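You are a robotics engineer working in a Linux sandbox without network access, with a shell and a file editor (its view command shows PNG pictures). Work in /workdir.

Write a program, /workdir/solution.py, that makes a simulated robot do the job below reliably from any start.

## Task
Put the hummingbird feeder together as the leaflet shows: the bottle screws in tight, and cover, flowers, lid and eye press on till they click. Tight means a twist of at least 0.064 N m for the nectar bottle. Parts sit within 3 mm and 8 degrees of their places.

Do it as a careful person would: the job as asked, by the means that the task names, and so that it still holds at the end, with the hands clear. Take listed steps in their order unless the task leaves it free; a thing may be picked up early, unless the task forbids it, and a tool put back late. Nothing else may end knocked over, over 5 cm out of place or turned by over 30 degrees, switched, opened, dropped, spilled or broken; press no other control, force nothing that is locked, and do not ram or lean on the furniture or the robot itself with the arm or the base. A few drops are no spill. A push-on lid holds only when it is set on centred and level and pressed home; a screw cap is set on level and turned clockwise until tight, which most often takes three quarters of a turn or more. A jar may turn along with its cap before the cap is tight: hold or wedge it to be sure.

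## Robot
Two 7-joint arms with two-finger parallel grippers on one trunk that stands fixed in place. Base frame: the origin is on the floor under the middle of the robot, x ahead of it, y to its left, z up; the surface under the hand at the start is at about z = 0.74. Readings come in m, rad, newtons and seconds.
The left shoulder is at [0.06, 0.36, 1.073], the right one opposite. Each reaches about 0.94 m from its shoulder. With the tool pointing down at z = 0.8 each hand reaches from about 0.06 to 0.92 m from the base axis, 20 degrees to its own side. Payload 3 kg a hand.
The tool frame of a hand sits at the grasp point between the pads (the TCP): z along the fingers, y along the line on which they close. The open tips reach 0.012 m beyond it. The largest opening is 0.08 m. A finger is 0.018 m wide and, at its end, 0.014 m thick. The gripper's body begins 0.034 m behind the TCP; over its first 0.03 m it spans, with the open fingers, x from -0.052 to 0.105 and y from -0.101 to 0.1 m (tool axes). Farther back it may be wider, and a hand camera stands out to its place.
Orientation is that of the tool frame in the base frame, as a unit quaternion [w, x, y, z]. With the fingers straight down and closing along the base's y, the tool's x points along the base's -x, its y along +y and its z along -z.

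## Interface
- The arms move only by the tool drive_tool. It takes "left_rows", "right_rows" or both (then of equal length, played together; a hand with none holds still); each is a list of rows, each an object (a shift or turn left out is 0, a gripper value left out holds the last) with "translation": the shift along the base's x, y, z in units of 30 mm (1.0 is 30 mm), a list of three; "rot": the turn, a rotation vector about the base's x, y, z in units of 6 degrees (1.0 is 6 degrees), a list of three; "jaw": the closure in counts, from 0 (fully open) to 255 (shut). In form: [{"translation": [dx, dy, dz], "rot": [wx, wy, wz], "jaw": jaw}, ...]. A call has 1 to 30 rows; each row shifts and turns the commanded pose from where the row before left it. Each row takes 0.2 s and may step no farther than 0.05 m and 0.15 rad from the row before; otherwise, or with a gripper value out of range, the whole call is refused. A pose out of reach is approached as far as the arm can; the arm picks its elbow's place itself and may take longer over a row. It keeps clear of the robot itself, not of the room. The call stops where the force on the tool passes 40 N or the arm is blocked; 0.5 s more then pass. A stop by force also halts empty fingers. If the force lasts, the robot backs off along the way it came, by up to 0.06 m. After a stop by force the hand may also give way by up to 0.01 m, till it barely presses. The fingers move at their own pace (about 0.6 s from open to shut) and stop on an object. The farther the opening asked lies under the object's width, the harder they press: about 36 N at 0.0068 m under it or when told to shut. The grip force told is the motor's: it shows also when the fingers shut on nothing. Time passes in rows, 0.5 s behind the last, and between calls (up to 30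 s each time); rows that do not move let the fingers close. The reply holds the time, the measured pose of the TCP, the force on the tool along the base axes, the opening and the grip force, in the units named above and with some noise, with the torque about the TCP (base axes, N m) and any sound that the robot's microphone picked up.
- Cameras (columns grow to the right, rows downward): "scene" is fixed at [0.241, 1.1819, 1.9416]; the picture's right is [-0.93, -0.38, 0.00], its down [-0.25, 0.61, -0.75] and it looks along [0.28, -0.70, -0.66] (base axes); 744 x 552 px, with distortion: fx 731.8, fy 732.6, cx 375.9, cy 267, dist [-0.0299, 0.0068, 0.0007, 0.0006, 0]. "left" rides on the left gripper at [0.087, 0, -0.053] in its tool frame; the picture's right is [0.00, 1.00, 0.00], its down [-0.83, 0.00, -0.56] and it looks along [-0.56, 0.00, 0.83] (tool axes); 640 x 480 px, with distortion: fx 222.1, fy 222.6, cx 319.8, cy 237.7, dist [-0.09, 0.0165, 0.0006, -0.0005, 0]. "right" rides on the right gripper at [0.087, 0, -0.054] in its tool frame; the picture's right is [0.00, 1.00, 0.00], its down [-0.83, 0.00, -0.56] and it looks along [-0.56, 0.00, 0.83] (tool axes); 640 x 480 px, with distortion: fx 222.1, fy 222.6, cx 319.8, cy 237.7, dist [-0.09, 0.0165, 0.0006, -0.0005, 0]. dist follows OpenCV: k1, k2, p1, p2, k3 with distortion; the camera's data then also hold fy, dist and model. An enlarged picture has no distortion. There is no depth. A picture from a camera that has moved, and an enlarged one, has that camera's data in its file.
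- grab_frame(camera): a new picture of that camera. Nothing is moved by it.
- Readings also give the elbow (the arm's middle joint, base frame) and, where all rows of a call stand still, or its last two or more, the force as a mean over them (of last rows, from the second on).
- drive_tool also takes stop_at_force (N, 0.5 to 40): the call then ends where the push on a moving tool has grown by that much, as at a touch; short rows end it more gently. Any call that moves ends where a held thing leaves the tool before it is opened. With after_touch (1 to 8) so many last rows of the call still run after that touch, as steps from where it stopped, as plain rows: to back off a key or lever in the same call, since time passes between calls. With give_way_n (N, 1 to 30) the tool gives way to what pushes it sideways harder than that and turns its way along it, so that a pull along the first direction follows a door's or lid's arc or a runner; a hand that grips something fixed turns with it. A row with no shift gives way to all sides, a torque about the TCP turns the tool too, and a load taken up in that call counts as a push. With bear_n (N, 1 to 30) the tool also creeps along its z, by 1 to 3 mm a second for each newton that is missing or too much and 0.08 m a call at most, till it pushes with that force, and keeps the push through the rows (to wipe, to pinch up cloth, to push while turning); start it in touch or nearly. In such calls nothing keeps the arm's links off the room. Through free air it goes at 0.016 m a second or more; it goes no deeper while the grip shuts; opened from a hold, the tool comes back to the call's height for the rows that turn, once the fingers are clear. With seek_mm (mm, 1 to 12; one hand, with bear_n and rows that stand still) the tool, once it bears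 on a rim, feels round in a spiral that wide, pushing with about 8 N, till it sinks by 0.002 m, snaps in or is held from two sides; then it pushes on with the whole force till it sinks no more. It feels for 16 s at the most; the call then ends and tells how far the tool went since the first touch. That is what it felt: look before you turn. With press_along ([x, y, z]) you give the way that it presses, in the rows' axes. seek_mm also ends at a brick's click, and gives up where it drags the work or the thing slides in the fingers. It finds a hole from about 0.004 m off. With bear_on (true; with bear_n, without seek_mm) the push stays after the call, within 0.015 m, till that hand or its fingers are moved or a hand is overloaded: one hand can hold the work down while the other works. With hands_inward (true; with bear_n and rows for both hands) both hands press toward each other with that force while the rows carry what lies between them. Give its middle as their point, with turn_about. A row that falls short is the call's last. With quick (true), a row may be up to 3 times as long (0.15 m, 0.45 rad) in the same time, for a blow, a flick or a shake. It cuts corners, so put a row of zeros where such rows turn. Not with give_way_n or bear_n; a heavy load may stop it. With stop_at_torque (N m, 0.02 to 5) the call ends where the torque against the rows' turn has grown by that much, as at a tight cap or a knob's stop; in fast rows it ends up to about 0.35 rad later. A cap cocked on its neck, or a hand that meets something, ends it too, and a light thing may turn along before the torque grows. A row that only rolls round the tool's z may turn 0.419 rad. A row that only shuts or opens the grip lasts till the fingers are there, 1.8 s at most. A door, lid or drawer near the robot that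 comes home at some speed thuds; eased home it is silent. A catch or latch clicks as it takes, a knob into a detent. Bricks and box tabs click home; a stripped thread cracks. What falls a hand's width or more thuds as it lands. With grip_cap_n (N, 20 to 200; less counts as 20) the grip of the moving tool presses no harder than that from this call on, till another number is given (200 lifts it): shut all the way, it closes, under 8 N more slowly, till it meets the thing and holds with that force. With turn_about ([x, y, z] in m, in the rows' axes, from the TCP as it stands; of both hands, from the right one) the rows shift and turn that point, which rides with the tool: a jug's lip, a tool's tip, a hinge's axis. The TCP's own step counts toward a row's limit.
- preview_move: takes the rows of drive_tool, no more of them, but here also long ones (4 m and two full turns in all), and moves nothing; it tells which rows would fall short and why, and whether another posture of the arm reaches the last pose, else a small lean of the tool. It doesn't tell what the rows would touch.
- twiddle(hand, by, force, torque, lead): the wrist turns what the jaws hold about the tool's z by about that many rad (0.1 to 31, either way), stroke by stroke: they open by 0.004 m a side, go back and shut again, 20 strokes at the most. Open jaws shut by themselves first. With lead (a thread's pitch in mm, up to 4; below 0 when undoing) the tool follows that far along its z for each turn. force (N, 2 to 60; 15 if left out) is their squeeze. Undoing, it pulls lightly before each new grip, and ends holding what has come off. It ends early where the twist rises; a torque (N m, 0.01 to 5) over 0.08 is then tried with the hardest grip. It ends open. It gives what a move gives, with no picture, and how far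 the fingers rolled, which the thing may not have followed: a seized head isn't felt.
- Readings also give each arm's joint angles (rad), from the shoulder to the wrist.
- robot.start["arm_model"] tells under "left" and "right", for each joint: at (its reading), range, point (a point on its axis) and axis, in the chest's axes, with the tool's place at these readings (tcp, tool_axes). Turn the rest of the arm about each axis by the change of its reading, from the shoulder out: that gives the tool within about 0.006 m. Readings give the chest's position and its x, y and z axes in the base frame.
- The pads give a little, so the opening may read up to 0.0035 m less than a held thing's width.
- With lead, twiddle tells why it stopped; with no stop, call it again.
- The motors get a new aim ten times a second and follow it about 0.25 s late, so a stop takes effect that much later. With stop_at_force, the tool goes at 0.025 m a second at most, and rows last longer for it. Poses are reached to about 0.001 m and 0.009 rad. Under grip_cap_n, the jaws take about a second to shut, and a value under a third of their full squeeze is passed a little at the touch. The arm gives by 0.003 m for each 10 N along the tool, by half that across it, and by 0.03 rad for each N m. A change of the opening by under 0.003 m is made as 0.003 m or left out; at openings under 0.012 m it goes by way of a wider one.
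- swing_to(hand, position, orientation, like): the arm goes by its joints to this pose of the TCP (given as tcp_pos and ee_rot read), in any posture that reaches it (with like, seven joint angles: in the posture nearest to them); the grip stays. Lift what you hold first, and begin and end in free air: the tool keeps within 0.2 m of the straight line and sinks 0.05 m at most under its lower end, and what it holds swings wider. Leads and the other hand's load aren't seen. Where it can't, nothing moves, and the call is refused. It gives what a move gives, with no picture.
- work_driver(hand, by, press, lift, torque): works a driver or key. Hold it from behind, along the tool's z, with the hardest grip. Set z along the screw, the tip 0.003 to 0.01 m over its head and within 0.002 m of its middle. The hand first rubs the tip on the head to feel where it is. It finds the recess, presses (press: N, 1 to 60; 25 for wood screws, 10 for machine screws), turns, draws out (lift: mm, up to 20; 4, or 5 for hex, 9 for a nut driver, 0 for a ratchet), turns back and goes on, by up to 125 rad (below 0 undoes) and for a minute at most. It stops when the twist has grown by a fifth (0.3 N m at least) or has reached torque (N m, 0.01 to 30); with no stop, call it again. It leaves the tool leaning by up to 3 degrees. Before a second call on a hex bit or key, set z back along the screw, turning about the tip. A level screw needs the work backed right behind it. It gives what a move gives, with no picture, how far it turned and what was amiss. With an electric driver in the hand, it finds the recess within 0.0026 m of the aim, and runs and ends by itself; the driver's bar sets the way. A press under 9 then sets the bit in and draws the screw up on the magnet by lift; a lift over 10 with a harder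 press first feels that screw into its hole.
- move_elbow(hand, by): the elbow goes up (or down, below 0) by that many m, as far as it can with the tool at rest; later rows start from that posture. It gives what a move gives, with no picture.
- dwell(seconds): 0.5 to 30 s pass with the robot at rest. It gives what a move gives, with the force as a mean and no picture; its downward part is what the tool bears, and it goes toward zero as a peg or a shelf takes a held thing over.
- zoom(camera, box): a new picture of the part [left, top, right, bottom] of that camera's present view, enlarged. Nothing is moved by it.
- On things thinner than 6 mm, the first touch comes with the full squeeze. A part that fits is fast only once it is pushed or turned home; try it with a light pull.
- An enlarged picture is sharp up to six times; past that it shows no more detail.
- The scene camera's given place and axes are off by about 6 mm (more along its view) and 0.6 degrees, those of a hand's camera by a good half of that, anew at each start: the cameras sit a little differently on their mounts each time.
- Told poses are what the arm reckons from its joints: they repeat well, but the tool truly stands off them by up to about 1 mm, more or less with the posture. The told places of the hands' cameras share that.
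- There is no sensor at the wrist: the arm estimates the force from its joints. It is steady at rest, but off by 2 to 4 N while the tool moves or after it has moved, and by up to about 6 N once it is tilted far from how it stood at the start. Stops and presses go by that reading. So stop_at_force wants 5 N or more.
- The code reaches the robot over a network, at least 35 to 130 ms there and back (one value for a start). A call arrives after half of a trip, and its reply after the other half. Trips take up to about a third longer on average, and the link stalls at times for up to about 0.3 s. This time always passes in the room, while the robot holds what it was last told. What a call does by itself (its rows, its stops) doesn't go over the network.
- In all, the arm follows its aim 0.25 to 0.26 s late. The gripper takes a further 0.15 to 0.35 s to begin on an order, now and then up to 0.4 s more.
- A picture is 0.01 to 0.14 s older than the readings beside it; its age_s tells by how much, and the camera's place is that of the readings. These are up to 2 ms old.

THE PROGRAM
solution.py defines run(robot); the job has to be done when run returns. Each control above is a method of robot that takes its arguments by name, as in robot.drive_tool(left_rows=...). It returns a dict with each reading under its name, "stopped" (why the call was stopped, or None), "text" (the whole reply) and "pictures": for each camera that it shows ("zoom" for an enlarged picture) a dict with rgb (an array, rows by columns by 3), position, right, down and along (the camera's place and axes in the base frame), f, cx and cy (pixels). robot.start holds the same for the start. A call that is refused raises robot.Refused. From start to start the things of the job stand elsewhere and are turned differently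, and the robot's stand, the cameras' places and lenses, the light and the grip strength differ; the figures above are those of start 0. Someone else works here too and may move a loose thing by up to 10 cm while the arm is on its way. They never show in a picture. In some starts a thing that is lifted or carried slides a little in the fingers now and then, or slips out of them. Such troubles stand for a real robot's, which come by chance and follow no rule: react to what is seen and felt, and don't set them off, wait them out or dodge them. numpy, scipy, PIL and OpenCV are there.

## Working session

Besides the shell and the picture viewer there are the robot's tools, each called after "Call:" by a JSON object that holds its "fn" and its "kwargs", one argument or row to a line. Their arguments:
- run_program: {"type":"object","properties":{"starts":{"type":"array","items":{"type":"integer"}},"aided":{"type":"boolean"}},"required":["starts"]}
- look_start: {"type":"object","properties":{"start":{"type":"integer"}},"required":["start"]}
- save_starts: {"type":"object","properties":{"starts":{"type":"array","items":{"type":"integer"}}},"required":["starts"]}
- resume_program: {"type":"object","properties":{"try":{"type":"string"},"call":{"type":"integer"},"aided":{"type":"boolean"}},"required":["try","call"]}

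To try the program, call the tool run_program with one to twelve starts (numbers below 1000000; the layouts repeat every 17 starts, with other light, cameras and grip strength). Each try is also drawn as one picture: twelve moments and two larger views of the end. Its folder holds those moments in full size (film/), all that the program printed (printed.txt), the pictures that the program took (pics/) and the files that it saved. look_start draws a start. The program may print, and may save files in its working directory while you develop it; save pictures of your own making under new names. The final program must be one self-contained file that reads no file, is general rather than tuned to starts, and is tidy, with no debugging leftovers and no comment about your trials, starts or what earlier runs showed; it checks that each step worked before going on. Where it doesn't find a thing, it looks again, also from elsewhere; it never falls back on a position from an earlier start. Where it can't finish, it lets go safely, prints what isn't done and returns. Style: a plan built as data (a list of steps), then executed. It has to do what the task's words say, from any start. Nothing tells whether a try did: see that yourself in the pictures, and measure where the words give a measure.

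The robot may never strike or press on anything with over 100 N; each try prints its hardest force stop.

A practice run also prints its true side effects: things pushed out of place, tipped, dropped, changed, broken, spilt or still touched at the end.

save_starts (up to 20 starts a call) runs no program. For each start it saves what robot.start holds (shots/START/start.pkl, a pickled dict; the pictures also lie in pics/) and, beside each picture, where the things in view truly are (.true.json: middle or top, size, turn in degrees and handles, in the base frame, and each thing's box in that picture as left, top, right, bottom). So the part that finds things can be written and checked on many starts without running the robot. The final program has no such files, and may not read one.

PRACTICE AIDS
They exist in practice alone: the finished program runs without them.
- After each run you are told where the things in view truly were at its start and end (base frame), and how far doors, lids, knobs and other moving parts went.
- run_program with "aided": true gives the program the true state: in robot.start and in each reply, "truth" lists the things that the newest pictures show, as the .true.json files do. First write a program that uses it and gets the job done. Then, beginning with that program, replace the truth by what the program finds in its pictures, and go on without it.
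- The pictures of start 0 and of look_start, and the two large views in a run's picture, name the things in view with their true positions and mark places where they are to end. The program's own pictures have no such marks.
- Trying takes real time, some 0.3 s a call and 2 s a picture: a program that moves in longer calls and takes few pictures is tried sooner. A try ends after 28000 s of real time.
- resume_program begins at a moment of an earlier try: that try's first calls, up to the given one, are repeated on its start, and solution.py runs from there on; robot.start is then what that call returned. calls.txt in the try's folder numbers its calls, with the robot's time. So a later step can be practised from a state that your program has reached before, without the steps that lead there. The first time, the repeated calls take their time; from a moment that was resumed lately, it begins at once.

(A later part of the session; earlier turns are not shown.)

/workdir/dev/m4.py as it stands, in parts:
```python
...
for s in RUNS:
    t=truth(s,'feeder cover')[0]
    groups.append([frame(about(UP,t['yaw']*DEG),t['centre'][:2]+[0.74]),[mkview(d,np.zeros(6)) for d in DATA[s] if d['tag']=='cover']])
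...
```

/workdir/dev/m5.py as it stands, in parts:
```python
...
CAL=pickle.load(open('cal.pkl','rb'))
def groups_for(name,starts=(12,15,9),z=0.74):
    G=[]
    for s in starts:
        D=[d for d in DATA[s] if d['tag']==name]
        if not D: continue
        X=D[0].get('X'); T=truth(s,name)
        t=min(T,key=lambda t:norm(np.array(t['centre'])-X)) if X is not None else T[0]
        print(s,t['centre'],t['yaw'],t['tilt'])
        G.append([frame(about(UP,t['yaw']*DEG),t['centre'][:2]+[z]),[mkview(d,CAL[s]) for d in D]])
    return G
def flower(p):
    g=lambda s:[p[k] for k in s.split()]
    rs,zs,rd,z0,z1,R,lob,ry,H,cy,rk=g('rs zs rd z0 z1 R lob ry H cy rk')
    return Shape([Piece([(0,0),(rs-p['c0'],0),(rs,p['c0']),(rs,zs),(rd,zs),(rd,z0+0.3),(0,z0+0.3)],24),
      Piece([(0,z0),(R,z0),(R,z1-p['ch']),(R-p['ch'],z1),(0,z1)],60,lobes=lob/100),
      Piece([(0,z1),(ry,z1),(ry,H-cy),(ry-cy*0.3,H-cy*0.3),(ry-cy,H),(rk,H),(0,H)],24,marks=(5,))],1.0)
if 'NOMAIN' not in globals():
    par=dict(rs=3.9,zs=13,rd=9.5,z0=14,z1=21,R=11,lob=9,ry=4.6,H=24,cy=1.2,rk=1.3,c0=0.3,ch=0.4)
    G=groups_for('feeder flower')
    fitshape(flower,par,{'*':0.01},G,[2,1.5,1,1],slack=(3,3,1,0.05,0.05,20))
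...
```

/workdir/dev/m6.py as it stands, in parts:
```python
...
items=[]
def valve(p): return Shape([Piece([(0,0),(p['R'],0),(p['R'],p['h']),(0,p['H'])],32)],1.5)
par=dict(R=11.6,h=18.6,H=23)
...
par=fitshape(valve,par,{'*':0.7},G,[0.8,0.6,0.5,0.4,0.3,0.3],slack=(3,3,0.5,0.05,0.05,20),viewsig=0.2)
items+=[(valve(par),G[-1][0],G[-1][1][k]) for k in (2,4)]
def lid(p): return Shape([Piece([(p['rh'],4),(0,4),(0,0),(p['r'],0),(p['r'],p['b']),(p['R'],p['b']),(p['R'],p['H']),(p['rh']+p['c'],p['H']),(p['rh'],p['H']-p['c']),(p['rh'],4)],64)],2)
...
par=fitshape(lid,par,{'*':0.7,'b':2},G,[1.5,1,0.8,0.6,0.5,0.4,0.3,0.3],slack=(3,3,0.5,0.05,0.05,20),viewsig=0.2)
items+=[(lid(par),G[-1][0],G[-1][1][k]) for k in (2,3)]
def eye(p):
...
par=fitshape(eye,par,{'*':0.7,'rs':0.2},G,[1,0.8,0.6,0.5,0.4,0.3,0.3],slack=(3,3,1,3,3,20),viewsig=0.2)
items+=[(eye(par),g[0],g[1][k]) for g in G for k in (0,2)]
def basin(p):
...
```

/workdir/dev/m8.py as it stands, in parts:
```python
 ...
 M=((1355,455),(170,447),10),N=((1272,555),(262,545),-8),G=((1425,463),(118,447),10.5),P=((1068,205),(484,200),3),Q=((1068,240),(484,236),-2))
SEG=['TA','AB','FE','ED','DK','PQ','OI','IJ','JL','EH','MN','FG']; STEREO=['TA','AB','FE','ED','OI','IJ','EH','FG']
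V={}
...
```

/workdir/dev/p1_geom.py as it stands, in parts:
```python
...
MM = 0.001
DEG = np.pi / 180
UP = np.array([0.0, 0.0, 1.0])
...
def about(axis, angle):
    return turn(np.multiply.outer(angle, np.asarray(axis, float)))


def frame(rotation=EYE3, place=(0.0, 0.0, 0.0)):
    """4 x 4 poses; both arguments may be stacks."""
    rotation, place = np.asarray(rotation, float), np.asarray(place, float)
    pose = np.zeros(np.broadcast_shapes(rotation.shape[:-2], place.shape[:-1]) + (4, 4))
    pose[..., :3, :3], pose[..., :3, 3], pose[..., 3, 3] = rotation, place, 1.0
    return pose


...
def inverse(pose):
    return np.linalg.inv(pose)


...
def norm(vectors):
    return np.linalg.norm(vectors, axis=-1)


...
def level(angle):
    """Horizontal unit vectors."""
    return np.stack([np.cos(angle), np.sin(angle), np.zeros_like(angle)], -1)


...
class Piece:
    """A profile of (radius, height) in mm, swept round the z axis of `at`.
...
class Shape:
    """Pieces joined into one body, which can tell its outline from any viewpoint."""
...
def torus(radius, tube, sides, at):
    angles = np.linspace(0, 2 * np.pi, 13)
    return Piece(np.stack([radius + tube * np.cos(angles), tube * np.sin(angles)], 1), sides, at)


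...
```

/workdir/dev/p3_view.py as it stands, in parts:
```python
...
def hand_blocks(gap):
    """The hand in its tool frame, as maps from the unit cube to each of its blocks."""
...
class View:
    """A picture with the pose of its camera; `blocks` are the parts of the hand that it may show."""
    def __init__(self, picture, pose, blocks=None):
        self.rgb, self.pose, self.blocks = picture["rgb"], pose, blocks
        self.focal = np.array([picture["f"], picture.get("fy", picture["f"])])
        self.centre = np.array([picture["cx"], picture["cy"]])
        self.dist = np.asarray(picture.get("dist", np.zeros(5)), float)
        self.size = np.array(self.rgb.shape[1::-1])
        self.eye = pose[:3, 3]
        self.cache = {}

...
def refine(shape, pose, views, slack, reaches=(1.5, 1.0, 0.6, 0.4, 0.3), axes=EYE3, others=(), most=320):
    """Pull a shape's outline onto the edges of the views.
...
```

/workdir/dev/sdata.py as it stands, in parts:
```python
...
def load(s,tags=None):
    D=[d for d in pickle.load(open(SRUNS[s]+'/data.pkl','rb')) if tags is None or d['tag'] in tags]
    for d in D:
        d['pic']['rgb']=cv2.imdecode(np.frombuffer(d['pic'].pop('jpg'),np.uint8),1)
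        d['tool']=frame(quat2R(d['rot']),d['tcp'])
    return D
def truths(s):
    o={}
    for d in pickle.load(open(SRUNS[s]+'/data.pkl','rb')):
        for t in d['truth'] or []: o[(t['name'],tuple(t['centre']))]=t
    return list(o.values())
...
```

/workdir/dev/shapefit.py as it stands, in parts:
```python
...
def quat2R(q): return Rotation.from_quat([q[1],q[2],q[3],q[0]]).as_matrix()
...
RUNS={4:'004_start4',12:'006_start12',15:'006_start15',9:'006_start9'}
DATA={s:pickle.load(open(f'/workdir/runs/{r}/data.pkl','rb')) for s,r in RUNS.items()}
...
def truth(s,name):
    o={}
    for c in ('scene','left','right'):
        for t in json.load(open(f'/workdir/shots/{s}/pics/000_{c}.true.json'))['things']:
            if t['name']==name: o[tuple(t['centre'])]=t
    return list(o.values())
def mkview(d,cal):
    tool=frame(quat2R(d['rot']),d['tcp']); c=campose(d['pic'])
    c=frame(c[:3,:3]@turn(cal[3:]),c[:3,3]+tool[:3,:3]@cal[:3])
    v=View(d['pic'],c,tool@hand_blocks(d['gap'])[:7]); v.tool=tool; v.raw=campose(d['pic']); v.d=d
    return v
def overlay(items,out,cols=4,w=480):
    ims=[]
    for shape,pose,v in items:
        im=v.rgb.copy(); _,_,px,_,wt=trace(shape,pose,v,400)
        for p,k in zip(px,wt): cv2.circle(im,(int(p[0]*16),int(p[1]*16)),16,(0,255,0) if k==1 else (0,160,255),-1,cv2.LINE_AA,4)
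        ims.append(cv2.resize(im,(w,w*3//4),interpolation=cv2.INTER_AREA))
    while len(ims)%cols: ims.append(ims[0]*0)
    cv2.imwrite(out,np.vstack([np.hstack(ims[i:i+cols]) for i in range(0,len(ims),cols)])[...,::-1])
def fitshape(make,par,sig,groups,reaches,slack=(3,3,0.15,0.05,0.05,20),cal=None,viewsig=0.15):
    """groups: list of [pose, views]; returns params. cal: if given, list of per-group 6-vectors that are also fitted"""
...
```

```bash
cd /workdir && sed -i 's/self.centre = np.array(\[picture\["cx"\], picture\["cy"\]\])/self.centre = np.array([picture["cx"], picture["cy"]]) - 0.5/' dev/p3_view.py && sed -i "s/'DK','PQ',/'DK',/" dev/m8.py && python3 dev/m8.py | tail -n +5 | cut -c1-200 | head -14
python3 - <<'EOF'
import pickle,numpy as np
w=pickle.load(open('/workdir/dev/wire.pkl','rb')); print(w['p'][:-3].reshape(-1,6).round(2).tolist(),w['p'][-3:])
EOF
python3 - <<'EOF'
import pickle,cv2,numpy as np
D=[d for d in pickle.load(open('/workdir/runs/007_start2/data.pkl','rb')) if d['tag']=='nectar bottle']
D=[D[i] for i in (0,1,3,4,5,8)]
D+=[d for d in pickle.load(open('/workdir/runs/008_start2/data.pkl','rb')) if 'bottle' in d['tag']][:3]
ims=[d['pic']['rgb'] for d in D]
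cv2.imwrite('/tmp/a.png',np.vstack([np.hstack(ims[i:i+3]) for i in (0,3,6)])[...,::-1])
EOF
```

```text
1.5 1.104; 1.2 0.397; 1.2 0.254; 1.0 0.238; 0.9 0.229; 0.9 0.22; 0.8 0.19; 0.8 0.176; 0.7 0.175; 0.7 0.173; 0.6 0.173; 0.6 0.175; 0.5 0.172; 0.5 0.173; 0.5 0.173; 0.5 0.174; 0.4 0.171; 0.4 0.174; 0.4 
TA [ 7.42  0.12 10.93  7.45  8.84 11.1 ] [(0.09, 0.19, 0.97), (-0.02, 0.29, 0.97)]
AB [ 8.89  9.51  7.58  9.17  9.47 -7.52] [(-0.01, 0.23, 0.95), (0.02, 0.18, 0.95)]
FE [ 8.55  8.08 -5.75 -8.68  8.08 -5.79] [(0.02, 0.13, 0.98), (-0.01, 0.14, 0.99)]
ED [-8.3   7.28 -5.61 -7.62 -0.96 -5.72] [(0.02, 0.13, 0.9), (0.01, 0.13, 0.85)]
DK [-8.85  0.34 -6.77 -8.72  0.09  0.47] [(0.02, 0.18, 0.91), (0.01, 0.19, 0.87)]
OI [ 9.09 14.34  8.15  9.31 14.41 -7.75] [(-0.02, 0.22, 0.88), (0.0, 0.29, 0.88)]
IJ [  9.42  15.63  -6.    10.77  25.19 -22.36] [(0.0, 0.15, 0.85), (-0.01, 0.14, 0.89)]
JL [ 10.78  25.26 -22.92  10.87  25.21 -32.36] [(0.05, 0.13, 0.87), (0.04, 0.16, 0.97)]
EH [ -8.95   8.42  -6.39  -9.94  16.35 -20.31] [(-0.04, 0.12, 0.92), (-0.01, 0.22, 0.89)]
MN [ 10.06  12.21 -23.05  -7.31  12.63 -22.81] [(-0.01, 0.14, 0.84), (0.0, 0.12, 0.82)]
FG [  9.23   8.32  -6.24  10.68  18.59 -24.09] [(-0.0, 0.15, 0.75), (0.0, 0.24, 0.61)]
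[ -1.15  15.05 -34.39]
mean [-0.21 -0.39  0.74 -1.31  0.14  0.09] std [2.52 2.25 3.71 3.23 3.25 2.99]
[[7.42, 0.12, 10.93, 7.45, 8.84, 11.1], [8.89, 9.51, 7.58, 9.17, 9.47, -7.52], [8.55, 8.08, -5.75, -8.68, 8.08, -5.79], [-8.3, 7.28, -5.61, -7.62, -0.96, -5.72], [-8.85, 0.34, -6.77, -8.72, 0.09, 0.47], [9.09, 14.34, 8.15, 9.31, 14.41, -7.75], [9.42, 15.63, -6.0, 10.77, 25.19, -22.36], [10.78, 25.26, -22.92, 10.87, 25.21, -32.36], [-8.95, 8.42, -6.39, -9.94, 16.35, -20.31], [10.06, 12.21, -23.05, -7.31, 12.63, -22.81], [9.23, 8.32, -6.24, 10.68, 18.59, -24.09]] [ -1.14893192  15.05497769 -34.39356484]
```

View /tmp/a.png

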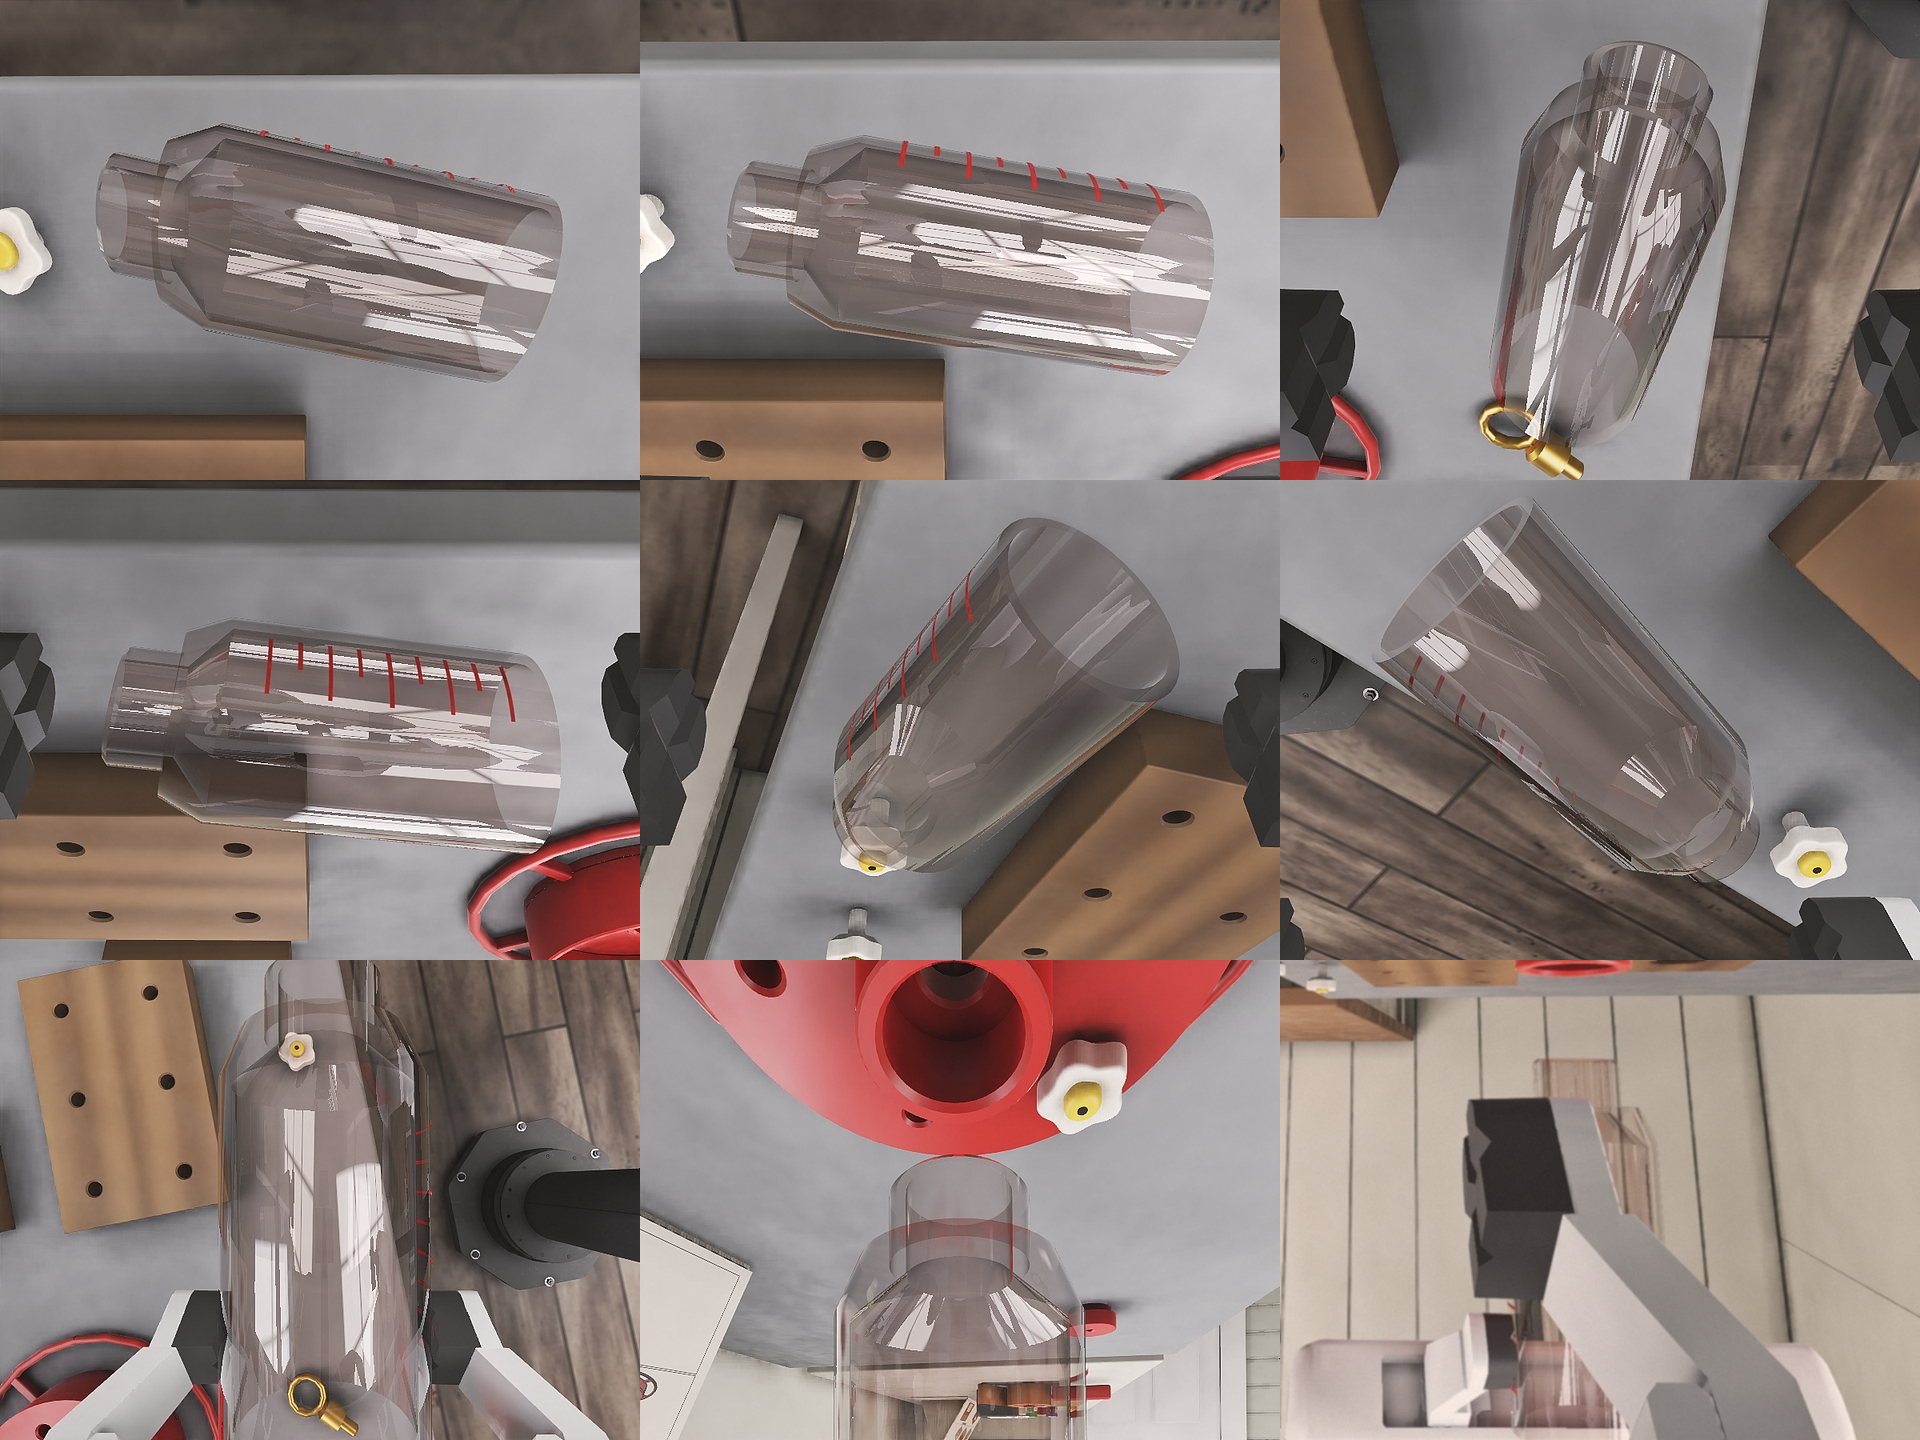

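```bash
cd /workdir/dev && cat > m9.py <<'EOF'
exec(open('shapefit.py').read())
WIRE=pickle.load(open('wire.pkl','rb'))
RUNS[2]='007_start2'; DATA[2]=pickle.load(open('/workdir/runs/007_start2/data.pkl','rb'))
def fview(s,d):
    tool=frame(quat2R(d['rot']),d['tcp'])
    v=View(d['pic'],tool@inverse(WIRE['fix'][RUNS[s]])@WIRE['MOUNT'],tool@hand_blocks(d['gap'])[:7]); v.tool=tool; v.raw=v.pose; v.d=d
    return v
def groups_for(name,starts=(4,12,15,9,2),z=0.74,tag=None):
    G=[]
    for s in starts:
        D=[d for d in DATA[s] if d['tag']==(tag or name)]
        if not D: continue
        X=D[0].get('X'); T=truth(s,name)
        t=min(T,key=lambda t:norm(np.array(t['centre'])-X)) if X is not None else T[0]
        print(s,t['centre'],t['yaw'],t['tilt'],len(D))
        G.append([frame(about(UP,t['yaw']*DEG),t['centre'][:2]+[z]),[fview(s,d) for d in D]])
    return G
def bottle(p):
    rn,zn,rs,zs,R,H,Ri,c=[p[k] for k in 'rn zn rs zs R H Ri c'.split()]
    return Shape([Piece([(0,0),(rn,0),(rn,zn),(rs,zn+c),(R,zs),(R,H),(Ri,H),(0,H)],48,marks=(6,))],3,clear=True)
if __name__=='__main__' and 'NOMAIN' not in globals():
    par=dict(rn=14.8,zn=17,rs=21,zs=29,R=26,H=116,Ri=23,c=0.01)
    G=groups_for('nectar bottle')
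    for g in G:
        R=g[0][:3,:3]@about([0,1,0],-90*DEG); g[0]=frame(R,g[0][:3,3]+[0,0,0.026]-R@[0,0,0.058])
        print([round(refine(bottle(par),P,g[1],(3,3,1,2,2,3),(3,2,1.5,1,0.6)).support,2) for P in (g[0],g[0]@frame(about([1,0,0],np.pi),[0,0,0.116]))])
    fitshape(bottle,par,{'*':0.01},G,[3,2,1.5,1,1],slack=(3,3,1,1,1,3))
    par=fitshape(bottle,par,{'*':1.0,'c':0.2},G,[2,1.5,1.2,1,0.8,0.6,0.5,0.5,0.4],slack=(3,3,1,1,1,3),viewsig=0.2)
    overlay([(bottle(par),g[0],g[1][k]) for g in G for k in (0,2,3,4,5,6)][-6:],'/tmp/a.png',cols=3,w=600)
EOF
python3 m9.py
```

```text
9 [0.563, -0.003, 0.766] 12.0 90 7
2 [0.553, -0.164, 0.766] -101.0 90 9
[np.float64(0.13), np.float64(0.13)]
[np.float64(0.54), np.float64(0.27)]
median miss px 1.18 view shifts rms mm 0.08
{'rn': 14.8, 'zn': 17.0, 'rs': 21.0, 'zs': 29.0, 'R': 26.0, 'H': 116.0, 'Ri': 23.0, 'c': 0.01}
  pose [619.34   7.67 766.67] tilt 90.5 yaw -165.8
  pose [ 542.59 -221.08  765.98] tilt 90.1 yaw 153.6
median miss px 0.67 view shifts rms mm 0.09
{'rn': 14.72, 'zn': 14.93, 'rs': 20.93, 'zs': 27.48, 'R': 26.08, 'H': 115.45, 'Ri': 23.02, 'c': 0.12}
  pose [618.16   7.36 767.27] tilt 90.8 yaw -163.1
  pose [ 542.76 -220.56  765.9 ] tilt 90.1 yaw 166.4
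```

View /tmp/a.png

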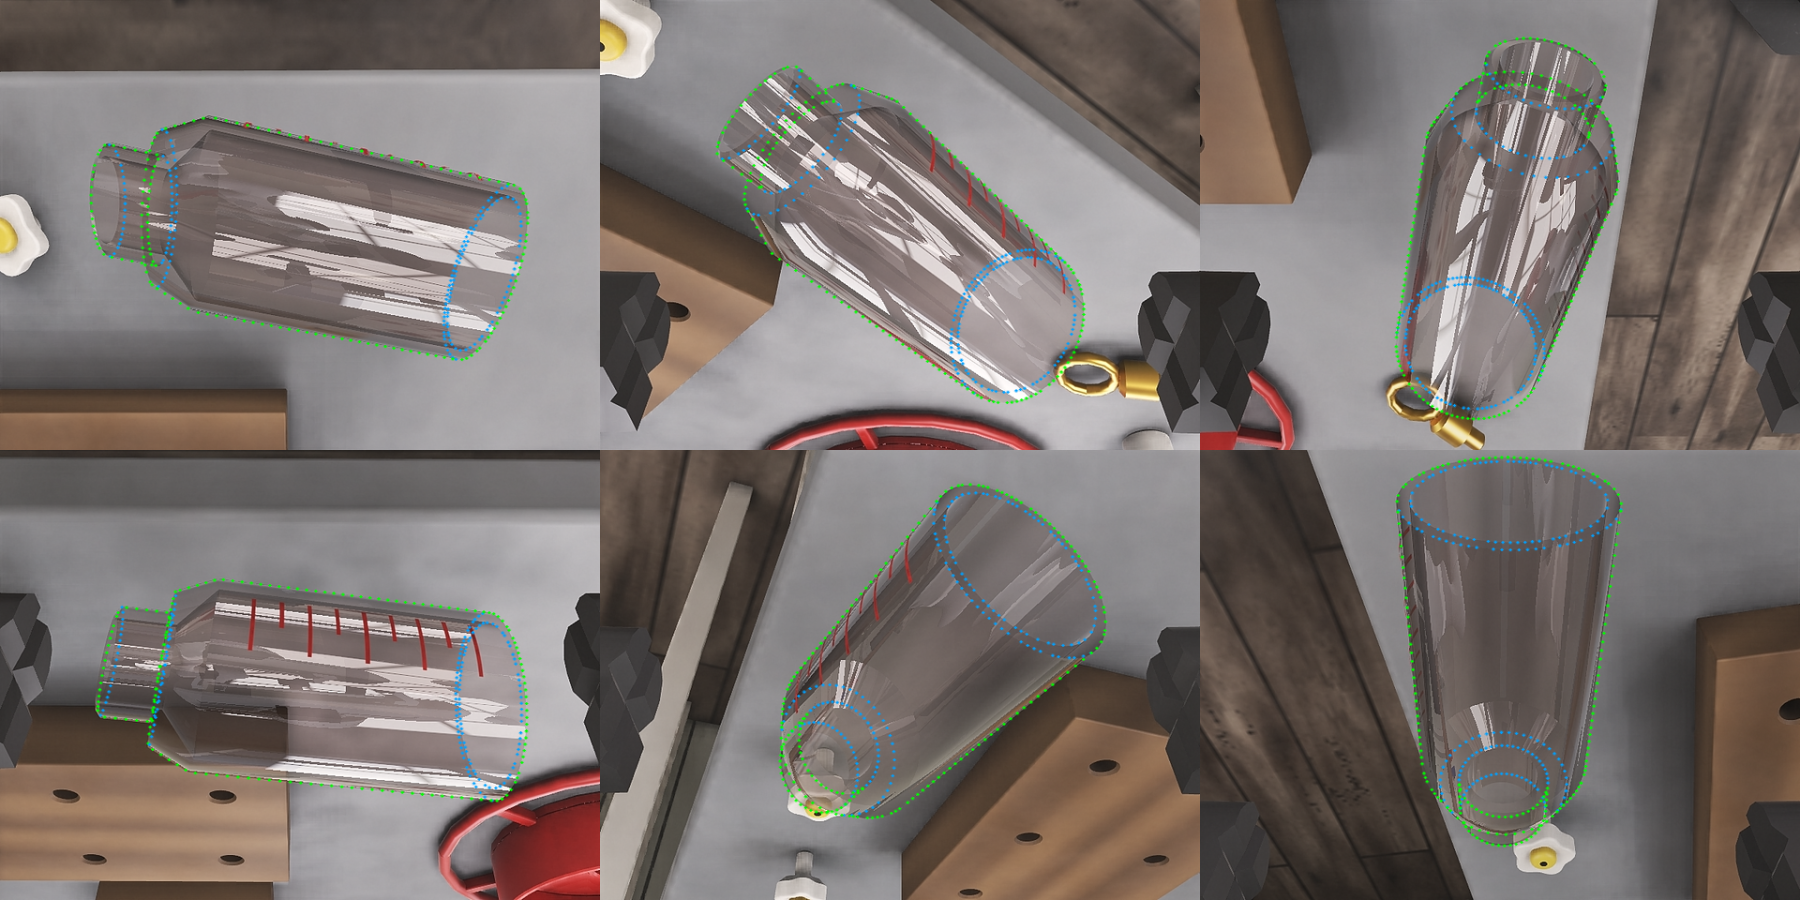

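```bash
cd /workdir/dev && cat > m10.py <<'EOF'
NOMAIN=1
exec(open('m9.py').read())
items=[]
par=dict(rn=14.7,zn=15,rs=21,zs=27.5,R=26,H=115.5,Ri=23,c=0.01)
g=groups_for('nectar bottle',(9,))[0]; R=g[0][:3,:3]@about([0,1,0],-90*DEG); P=frame(R,g[0][:3,3]+[0,0,0.026]-R@[0,0,0.058])
items+=[(bottle(par),P,g[1][k]) for k in (0,3)]
def basin(p):
    R,Ri,H,f,ro,ri,h=[p[k] for k in 'R Ri H f ro ri h'.split()]
    P=[Piece([(0,0),(p['R0'],0),(R,p['h0']),(R,H),(Ri,H),(Ri,f),(ro,f),(ro,h),(ri,h),(ri,f),(0,f)],72),torus(p['rr'],p['tube'],20,frame(place=[0,0,p['zr']*MM]))]
    for k in range(5):
        P.append(Piece([(0,R-1),(p['rs'],R-1),(p['rs'],p['rr']),(0,p['rr'])],12,frame(about(UP,k*72*DEG)@about([0,1,0],90*DEG),[0,0,p['zr']*MM])))
    return Shape(P,4)
par=dict(R=60,R0=59.5,h0=2,Ri=57,H=28,f=4,ro=15,ri=12.6,h=10,rr=85,tube=2.5,zr=5,rs=2.5)
G=groups_for('feeder basin')
for g in G:
    g[0]=refine(basin(par),g[0]@frame(about(UP,36*DEG)),g[1],(3,3,1,.05,.05,10),(4,3,2,1.5,1,0.6)).pose
par=fitshape(basin,par,{'*':1.0,'h0':0.01},G,[2,1.5,1.2,1,0.8,0.6,0.5,0.5],slack=(3,3,0.5,0.05,0.05,20),viewsig=0.2)
items+=[(basin(par),G[-1][0],G[-1][1][k]) for k in (1,3,4,5)]
overlay(items,'/tmp/a.png',cols=3,w=640)
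EOF
python3 m10.py
```

```text
9 [0.563, -0.003, 0.766] 12.0 90 7
4 [0.699, 0.156, 0.754] -94.0 0 4
15 [0.634, 0.12, 0.754] 178.0 0 7
2 [0.74, -0.01, 0.754] -90.0 0 6
median miss px 0.58 view shifts rms mm 0.12
{'R': 60.13, 'R0': 58.44, 'h0': 2.0, 'Ri': 57.18, 'H': 27.7, 'f': 4.74, 'ro': 15.11, 'ri': 12.78, 'h': 10.02, 'rr': 84.95, 'tube': 1.94, 'zr': 5.34, 'rs': 2.67}
  pose [698.99 155.49 738.7 ] tilt 0.0 yaw -58.1
  pose [634.8  120.51 739.84] tilt 0.0 yaw -145.5
  pose [740.17 -10.25 739.59] tilt 0.0 yaw -54.1
```

View /tmp/a.png

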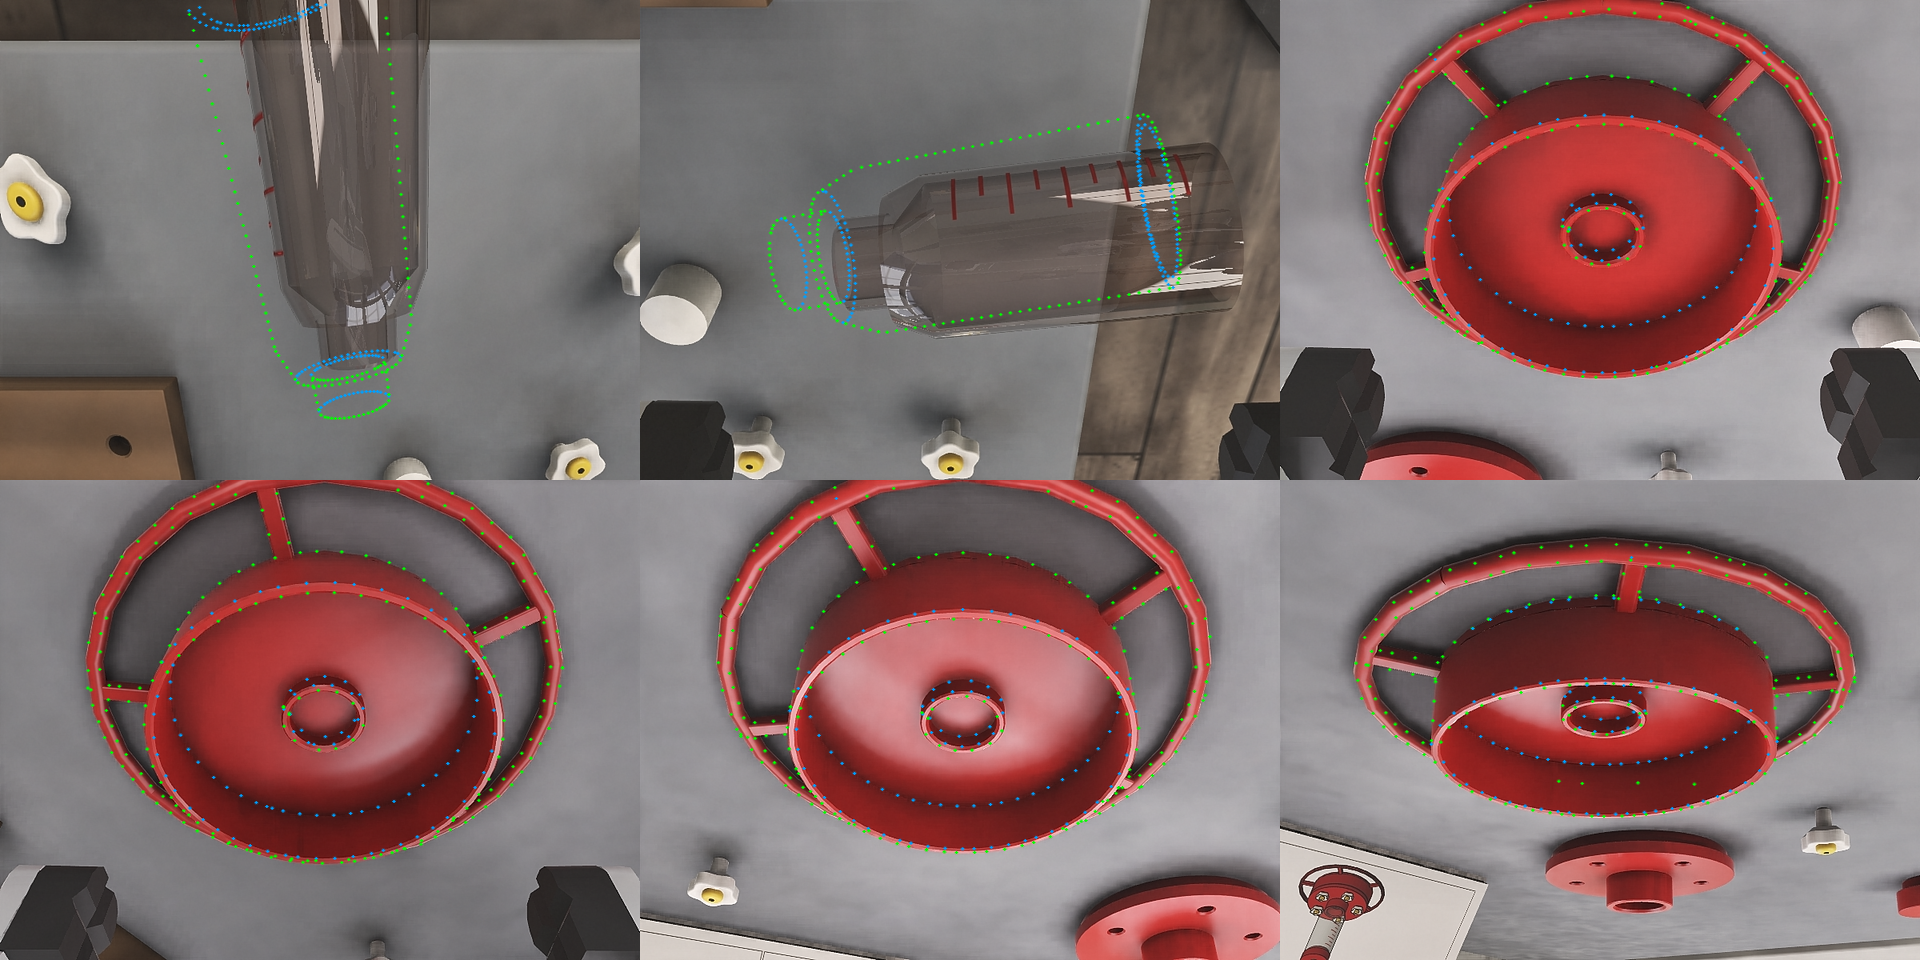

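```bash
cd /workdir/dev && cat > m11.py <<'EOF'
NOMAIN=1
exec(open('m9.py').read())
def cover(p):
    R,t,b,Rc,H,Ri,c,rh,Rh=[p[k] for k in 'R t b Rc H Ri c rh Rh'.split()]
    body=Piece([(8,0),(54,0),(55,1),(55,b),(R,b),(R,t),(Rc,t),(Rc,H),(Ri+c,H),(Ri,H-c),(Ri,p['f']),(8,p['f']),(8,0)],72)
    return Shape([body]+[Piece([(rh+p['ch'],t),(rh,t-p['ch']),(rh,0),(0,0),(0,t)],20,frame(place=Rh*MM*level(k*72*DEG)),marks=(0,1),hole=True) for k in range(5)],4)
par=dict(R=60,t=14,b=8,Rc=21,H=34,Ri=15.4,c=1.5,rh=4.2,ch=1,Rh=43,f=16)
G=groups_for('feeder cover',tag='cover')
fitshape(cover,par,{'*':0.01},G,[2,1.5,1,1],slack=(3,3,1,0.05,0.05,20))
par=fitshape(cover,par,{'*':0.5,'Rh':0.01,'t':0.1,'f':3},G,[0.8,0.6,0.5,0.5,0.4,0.4],slack=(3,3,1,0.05,0.05,20),viewsig=0.25)
src=open('m5.py').read(); exec(src[src.index('def flower'):src.index("if 'NOMAIN'")])
par=dict(rs=4,zs=13.1,rd=9.1,z0=14.8,z1=21.1,R=11.26,lob=11,ry=5.2,H=24,cy=2,rk=1.46,c0=1,ch=0.4)
G=groups_for('feeder flower',(12,15,9))
for g in G: g[0]=g[0]@frame(about(UP,-18*DEG))
fitshape(flower,par,{'*':0.01},G,[2,1.5,1,1],slack=(3,3,1,0.05,0.05,20))
par=fitshape(flower,par,{'*':0.5,'lob':3,'H':0.05},G,[0.6,0.5,0.4,0.3,0.3,0.2],slack=(3,3,1,0.05,0.05,20),viewsig=0.2)
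src=open('m6.py').read()
exec(src[src.index('def valve'):src.index("items+=[(valve")]); exec(src[src.index('def lid'):src.index("items+=[(lid")])
exec(src[src.index('def eye'):src.index("items+=[(eye")].replace("mkview(d,CAL[s])","fview(s,d)"))
EOF
python3 m11.py | grep -v "^\[\| \[ *-\?[01]\." | cut -c1-220
cat > /tmp/t4.py <<'EOF'
for f in ('p1_geom','p3_view','sdata'): exec(open(f'/workdir/dev/{f}.py').read())
for s in sorted(SRUNS,key=lambda s:s%17):
    print(s%17,[(t['centre'],t['size'],t['yaw'],t['tilt'],t['foot_top_z']) for t in truths(s) if t['name']=='leaflet'])
EOF
python3 /tmp/t4.py
```

```text
median miss px 0.42 view shifts rms mm 0.18
{'R': 60.05, 't': 14.04, 'b': 8.0, 'Rc': 20.97, 'H': 33.96, 'Ri': 15.4, 'c': 1.51, 'rh': 4.22, 'ch': 1.0, 'Rh': 43.02, 'f': 16.0}
  pose [767.36 410.17 739.74] tilt 0.0 yaw 98.9
  pose [632.26 239.83 740.38] tilt 0.0 yaw 172.8
  pose [766.47 295.11 741.11] tilt 0.1 yaw 87.9
  pose [845.53 299.87 740.72] tilt 0.1 yaw 143.9
median miss px 0.24 view shifts rms mm 0.21
{'R': 60.03, 't': 14.06, 'b': 7.05, 'Rc': 20.97, 'H': 33.09, 'Ri': 15.43, 'c': 1.51, 'rh': 4.27, 'ch': 1.02, 'Rh': 43.02, 'f': 15.53}
  pose [767.36 410.18 739.9 ] tilt 0.0 yaw 98.9
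  pose [632.27 239.83 740.5 ] tilt 0.1 yaw 172.8
  pose [766.48 295.1  741.27] tilt 0.1 yaw 87.9
  pose [845.56 299.86 740.87] tilt 0.1 yaw 143.9
median miss px 1.34 view shifts rms mm 0.12
{'rs': 4.0, 'zs': 13.1, 'rd': 9.1, 'z0': 14.79, 'z1': 21.12, 'R': 11.29, 'lob': 11.0, 'ry': 5.21, 'H': 23.99, 'cy': 2.0, 'rk': 1.46, 'c0': 1.0, 'ch': 0.37}
  pose [605.51 -40.21 739.76] tilt 0.0 yaw 8.7
  pose [612.28 -28.53 740.52] tilt 0.0 yaw 29.6
  pose [ 553.08 -103.61  740.26] tilt 0.0 yaw -45.4
median miss px 0.52 view shifts rms mm 0.16
{'rs': 4.04, 'zs': 13.09, 'rd': 9.11, 'z0': 14.85, 'z1': 21.14, 'R': 11.28, 'lob': 11.01, 'ry': 5.24, 'H': 23.99, 'cy': 2.0, 'rk': 1.47, 'c0': 1.03, 'ch': 0.03}
  pose [605.56 -40.21 739.48] tilt 0.0 yaw 8.7
  pose [612.29 -28.55 740.29] tilt 0.1 yaw 29.6
  pose [ 553.11 -103.64  739.94] tilt 0.1 yaw -45.5
median miss px 1.49 view shifts rms mm 0.1
{'R': 11.62, 'h': 18.59, 'H': 23.0}
  pose [613.84 414.93 739.7 ] tilt 0.0 yaw -0.9
  pose [677.31 405.71 740.65] tilt 0.0 yaw 38.7
  pose [666.54  39.7  740.57] tilt 0.0 yaw 98.5
median miss px 0.22 view shifts rms mm 0.17
{'R': 11.77, 'h': 17.88, 'H': 23.0}
  pose [613.86 414.93 740.09] tilt 0.0 yaw -1.3
  pose [677.25 405.72 741.23] tilt 0.0 yaw 38.3
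  pose [666.61  39.69 741.  ] tilt 0.0 yaw 98.5
median miss px 0.62 view shifts rms mm 0.13
{'R': 26.8, 'r': 23.0, 'b': 8.01, 'H': 22.99, 'rh': 4.21, 'c': 1.0}
  pose [557.32 284.85 739.06] tilt 0.0 yaw 91.4
  pose [692.23 449.72 739.33] tilt 0.1 yaw -70.7
  pose [665.62 296.   739.83] tilt 0.0 yaw -98.2
median miss px 0.41 view shifts rms mm 0.15
{'R': 26.86, 'r': 21.94, 'b': 7.46, 'H': 22.09, 'rh': 4.29, 'c': 0.86}
  pose [557.34 284.85 739.73] tilt 0.0 yaw 91.7
  pose [692.19 449.69 740.07] tilt 0.1 yaw -70.6
  pose [665.58 295.99 740.57] tilt 0.1 yaw -98.1
4 28.0 0.6197502135202855 [[ 0.88  0.1   0.47  0.53]
median miss px 0.36 view shifts rms mm 0.15
{'rs': 4.01, 'c': 1.22, 'zs': 12.05, 'R': 7.51, 'zc': 26.73, 'rr': 12.04, 'tube': 2.39, 'zr': 40.17}
  pose [528.64  -8.85 751.15] tilt 100.5 yaw 27.7
0 [([1.024, 0.0, 0.873], [0.42, 0.193, 0.265], -94.0, 0, [0.74, 1.005])]
1 [([1.07, 0.036, 0.873], [0.42, 0.193, 0.265], -92.0, 0, [0.74, 1.005])]
2 [([1.069, -0.011, 0.873], [0.42, 0.193, 0.265], -84.0, 0, [0.74, 1.005])]
3 [([1.074, -0.05, 0.873], [0.42, 0.193, 0.265], -92.0, 0, [0.74, 1.005])]
4 [([1.05, 0.048, 0.873], [0.42, 0.193, 0.265], -90.0, 0, [0.74, 1.005])]
5 [([1.038, 0.051, 0.873], [0.42, 0.193, 0.265], -89.0, 0, [0.74, 1.005])]
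6 [([1.065, 0.174, 0.873], [0.42, 0.193, 0.265], -92.0, 0, [0.74, 1.005])]
7 [([1.027, 0.086, 0.873], [0.42, 0.193, 0.265], -80.0, 0, [0.74, 1.005])]
8 [([1.077, 0.018, 0.873], [0.42, 0.193, 0.265], -94.0, 0, [0.74, 1.005])]
9 [([1.089, 0.143, 0.873], [0.42, 0.193, 0.265], -92.0, 0, [0.74, 1.005])]
10 [([1.061, -0.056, 0.873], [0.42, 0.193, 0.265], -94.0, 0, [0.74, 1.005])]
11 [([1.071, 0.09, 0.873], [0.42, 0.193, 0.265], -92.0, 0, [0.74, 1.005])]
12 []
13 [([1.064, 0.232, 0.873], [0.42, 0.193, 0.265], -86.0, 0, [0.74, 1.005])]
14 [([1.063, -0.001, 0.873], [0.42, 0.193, 0.265], -96.0, 0, [0.74, 1.005])]
15 [([1.055, 0.227, 0.873], [0.42, 0.193, 0.265], -92.0, 0, [0.74, 1.005])]
16 [([1.08, 0.181, 0.873], [0.42, 0.193, 0.265], -94.0, 0, [0.74, 1.005])]
```

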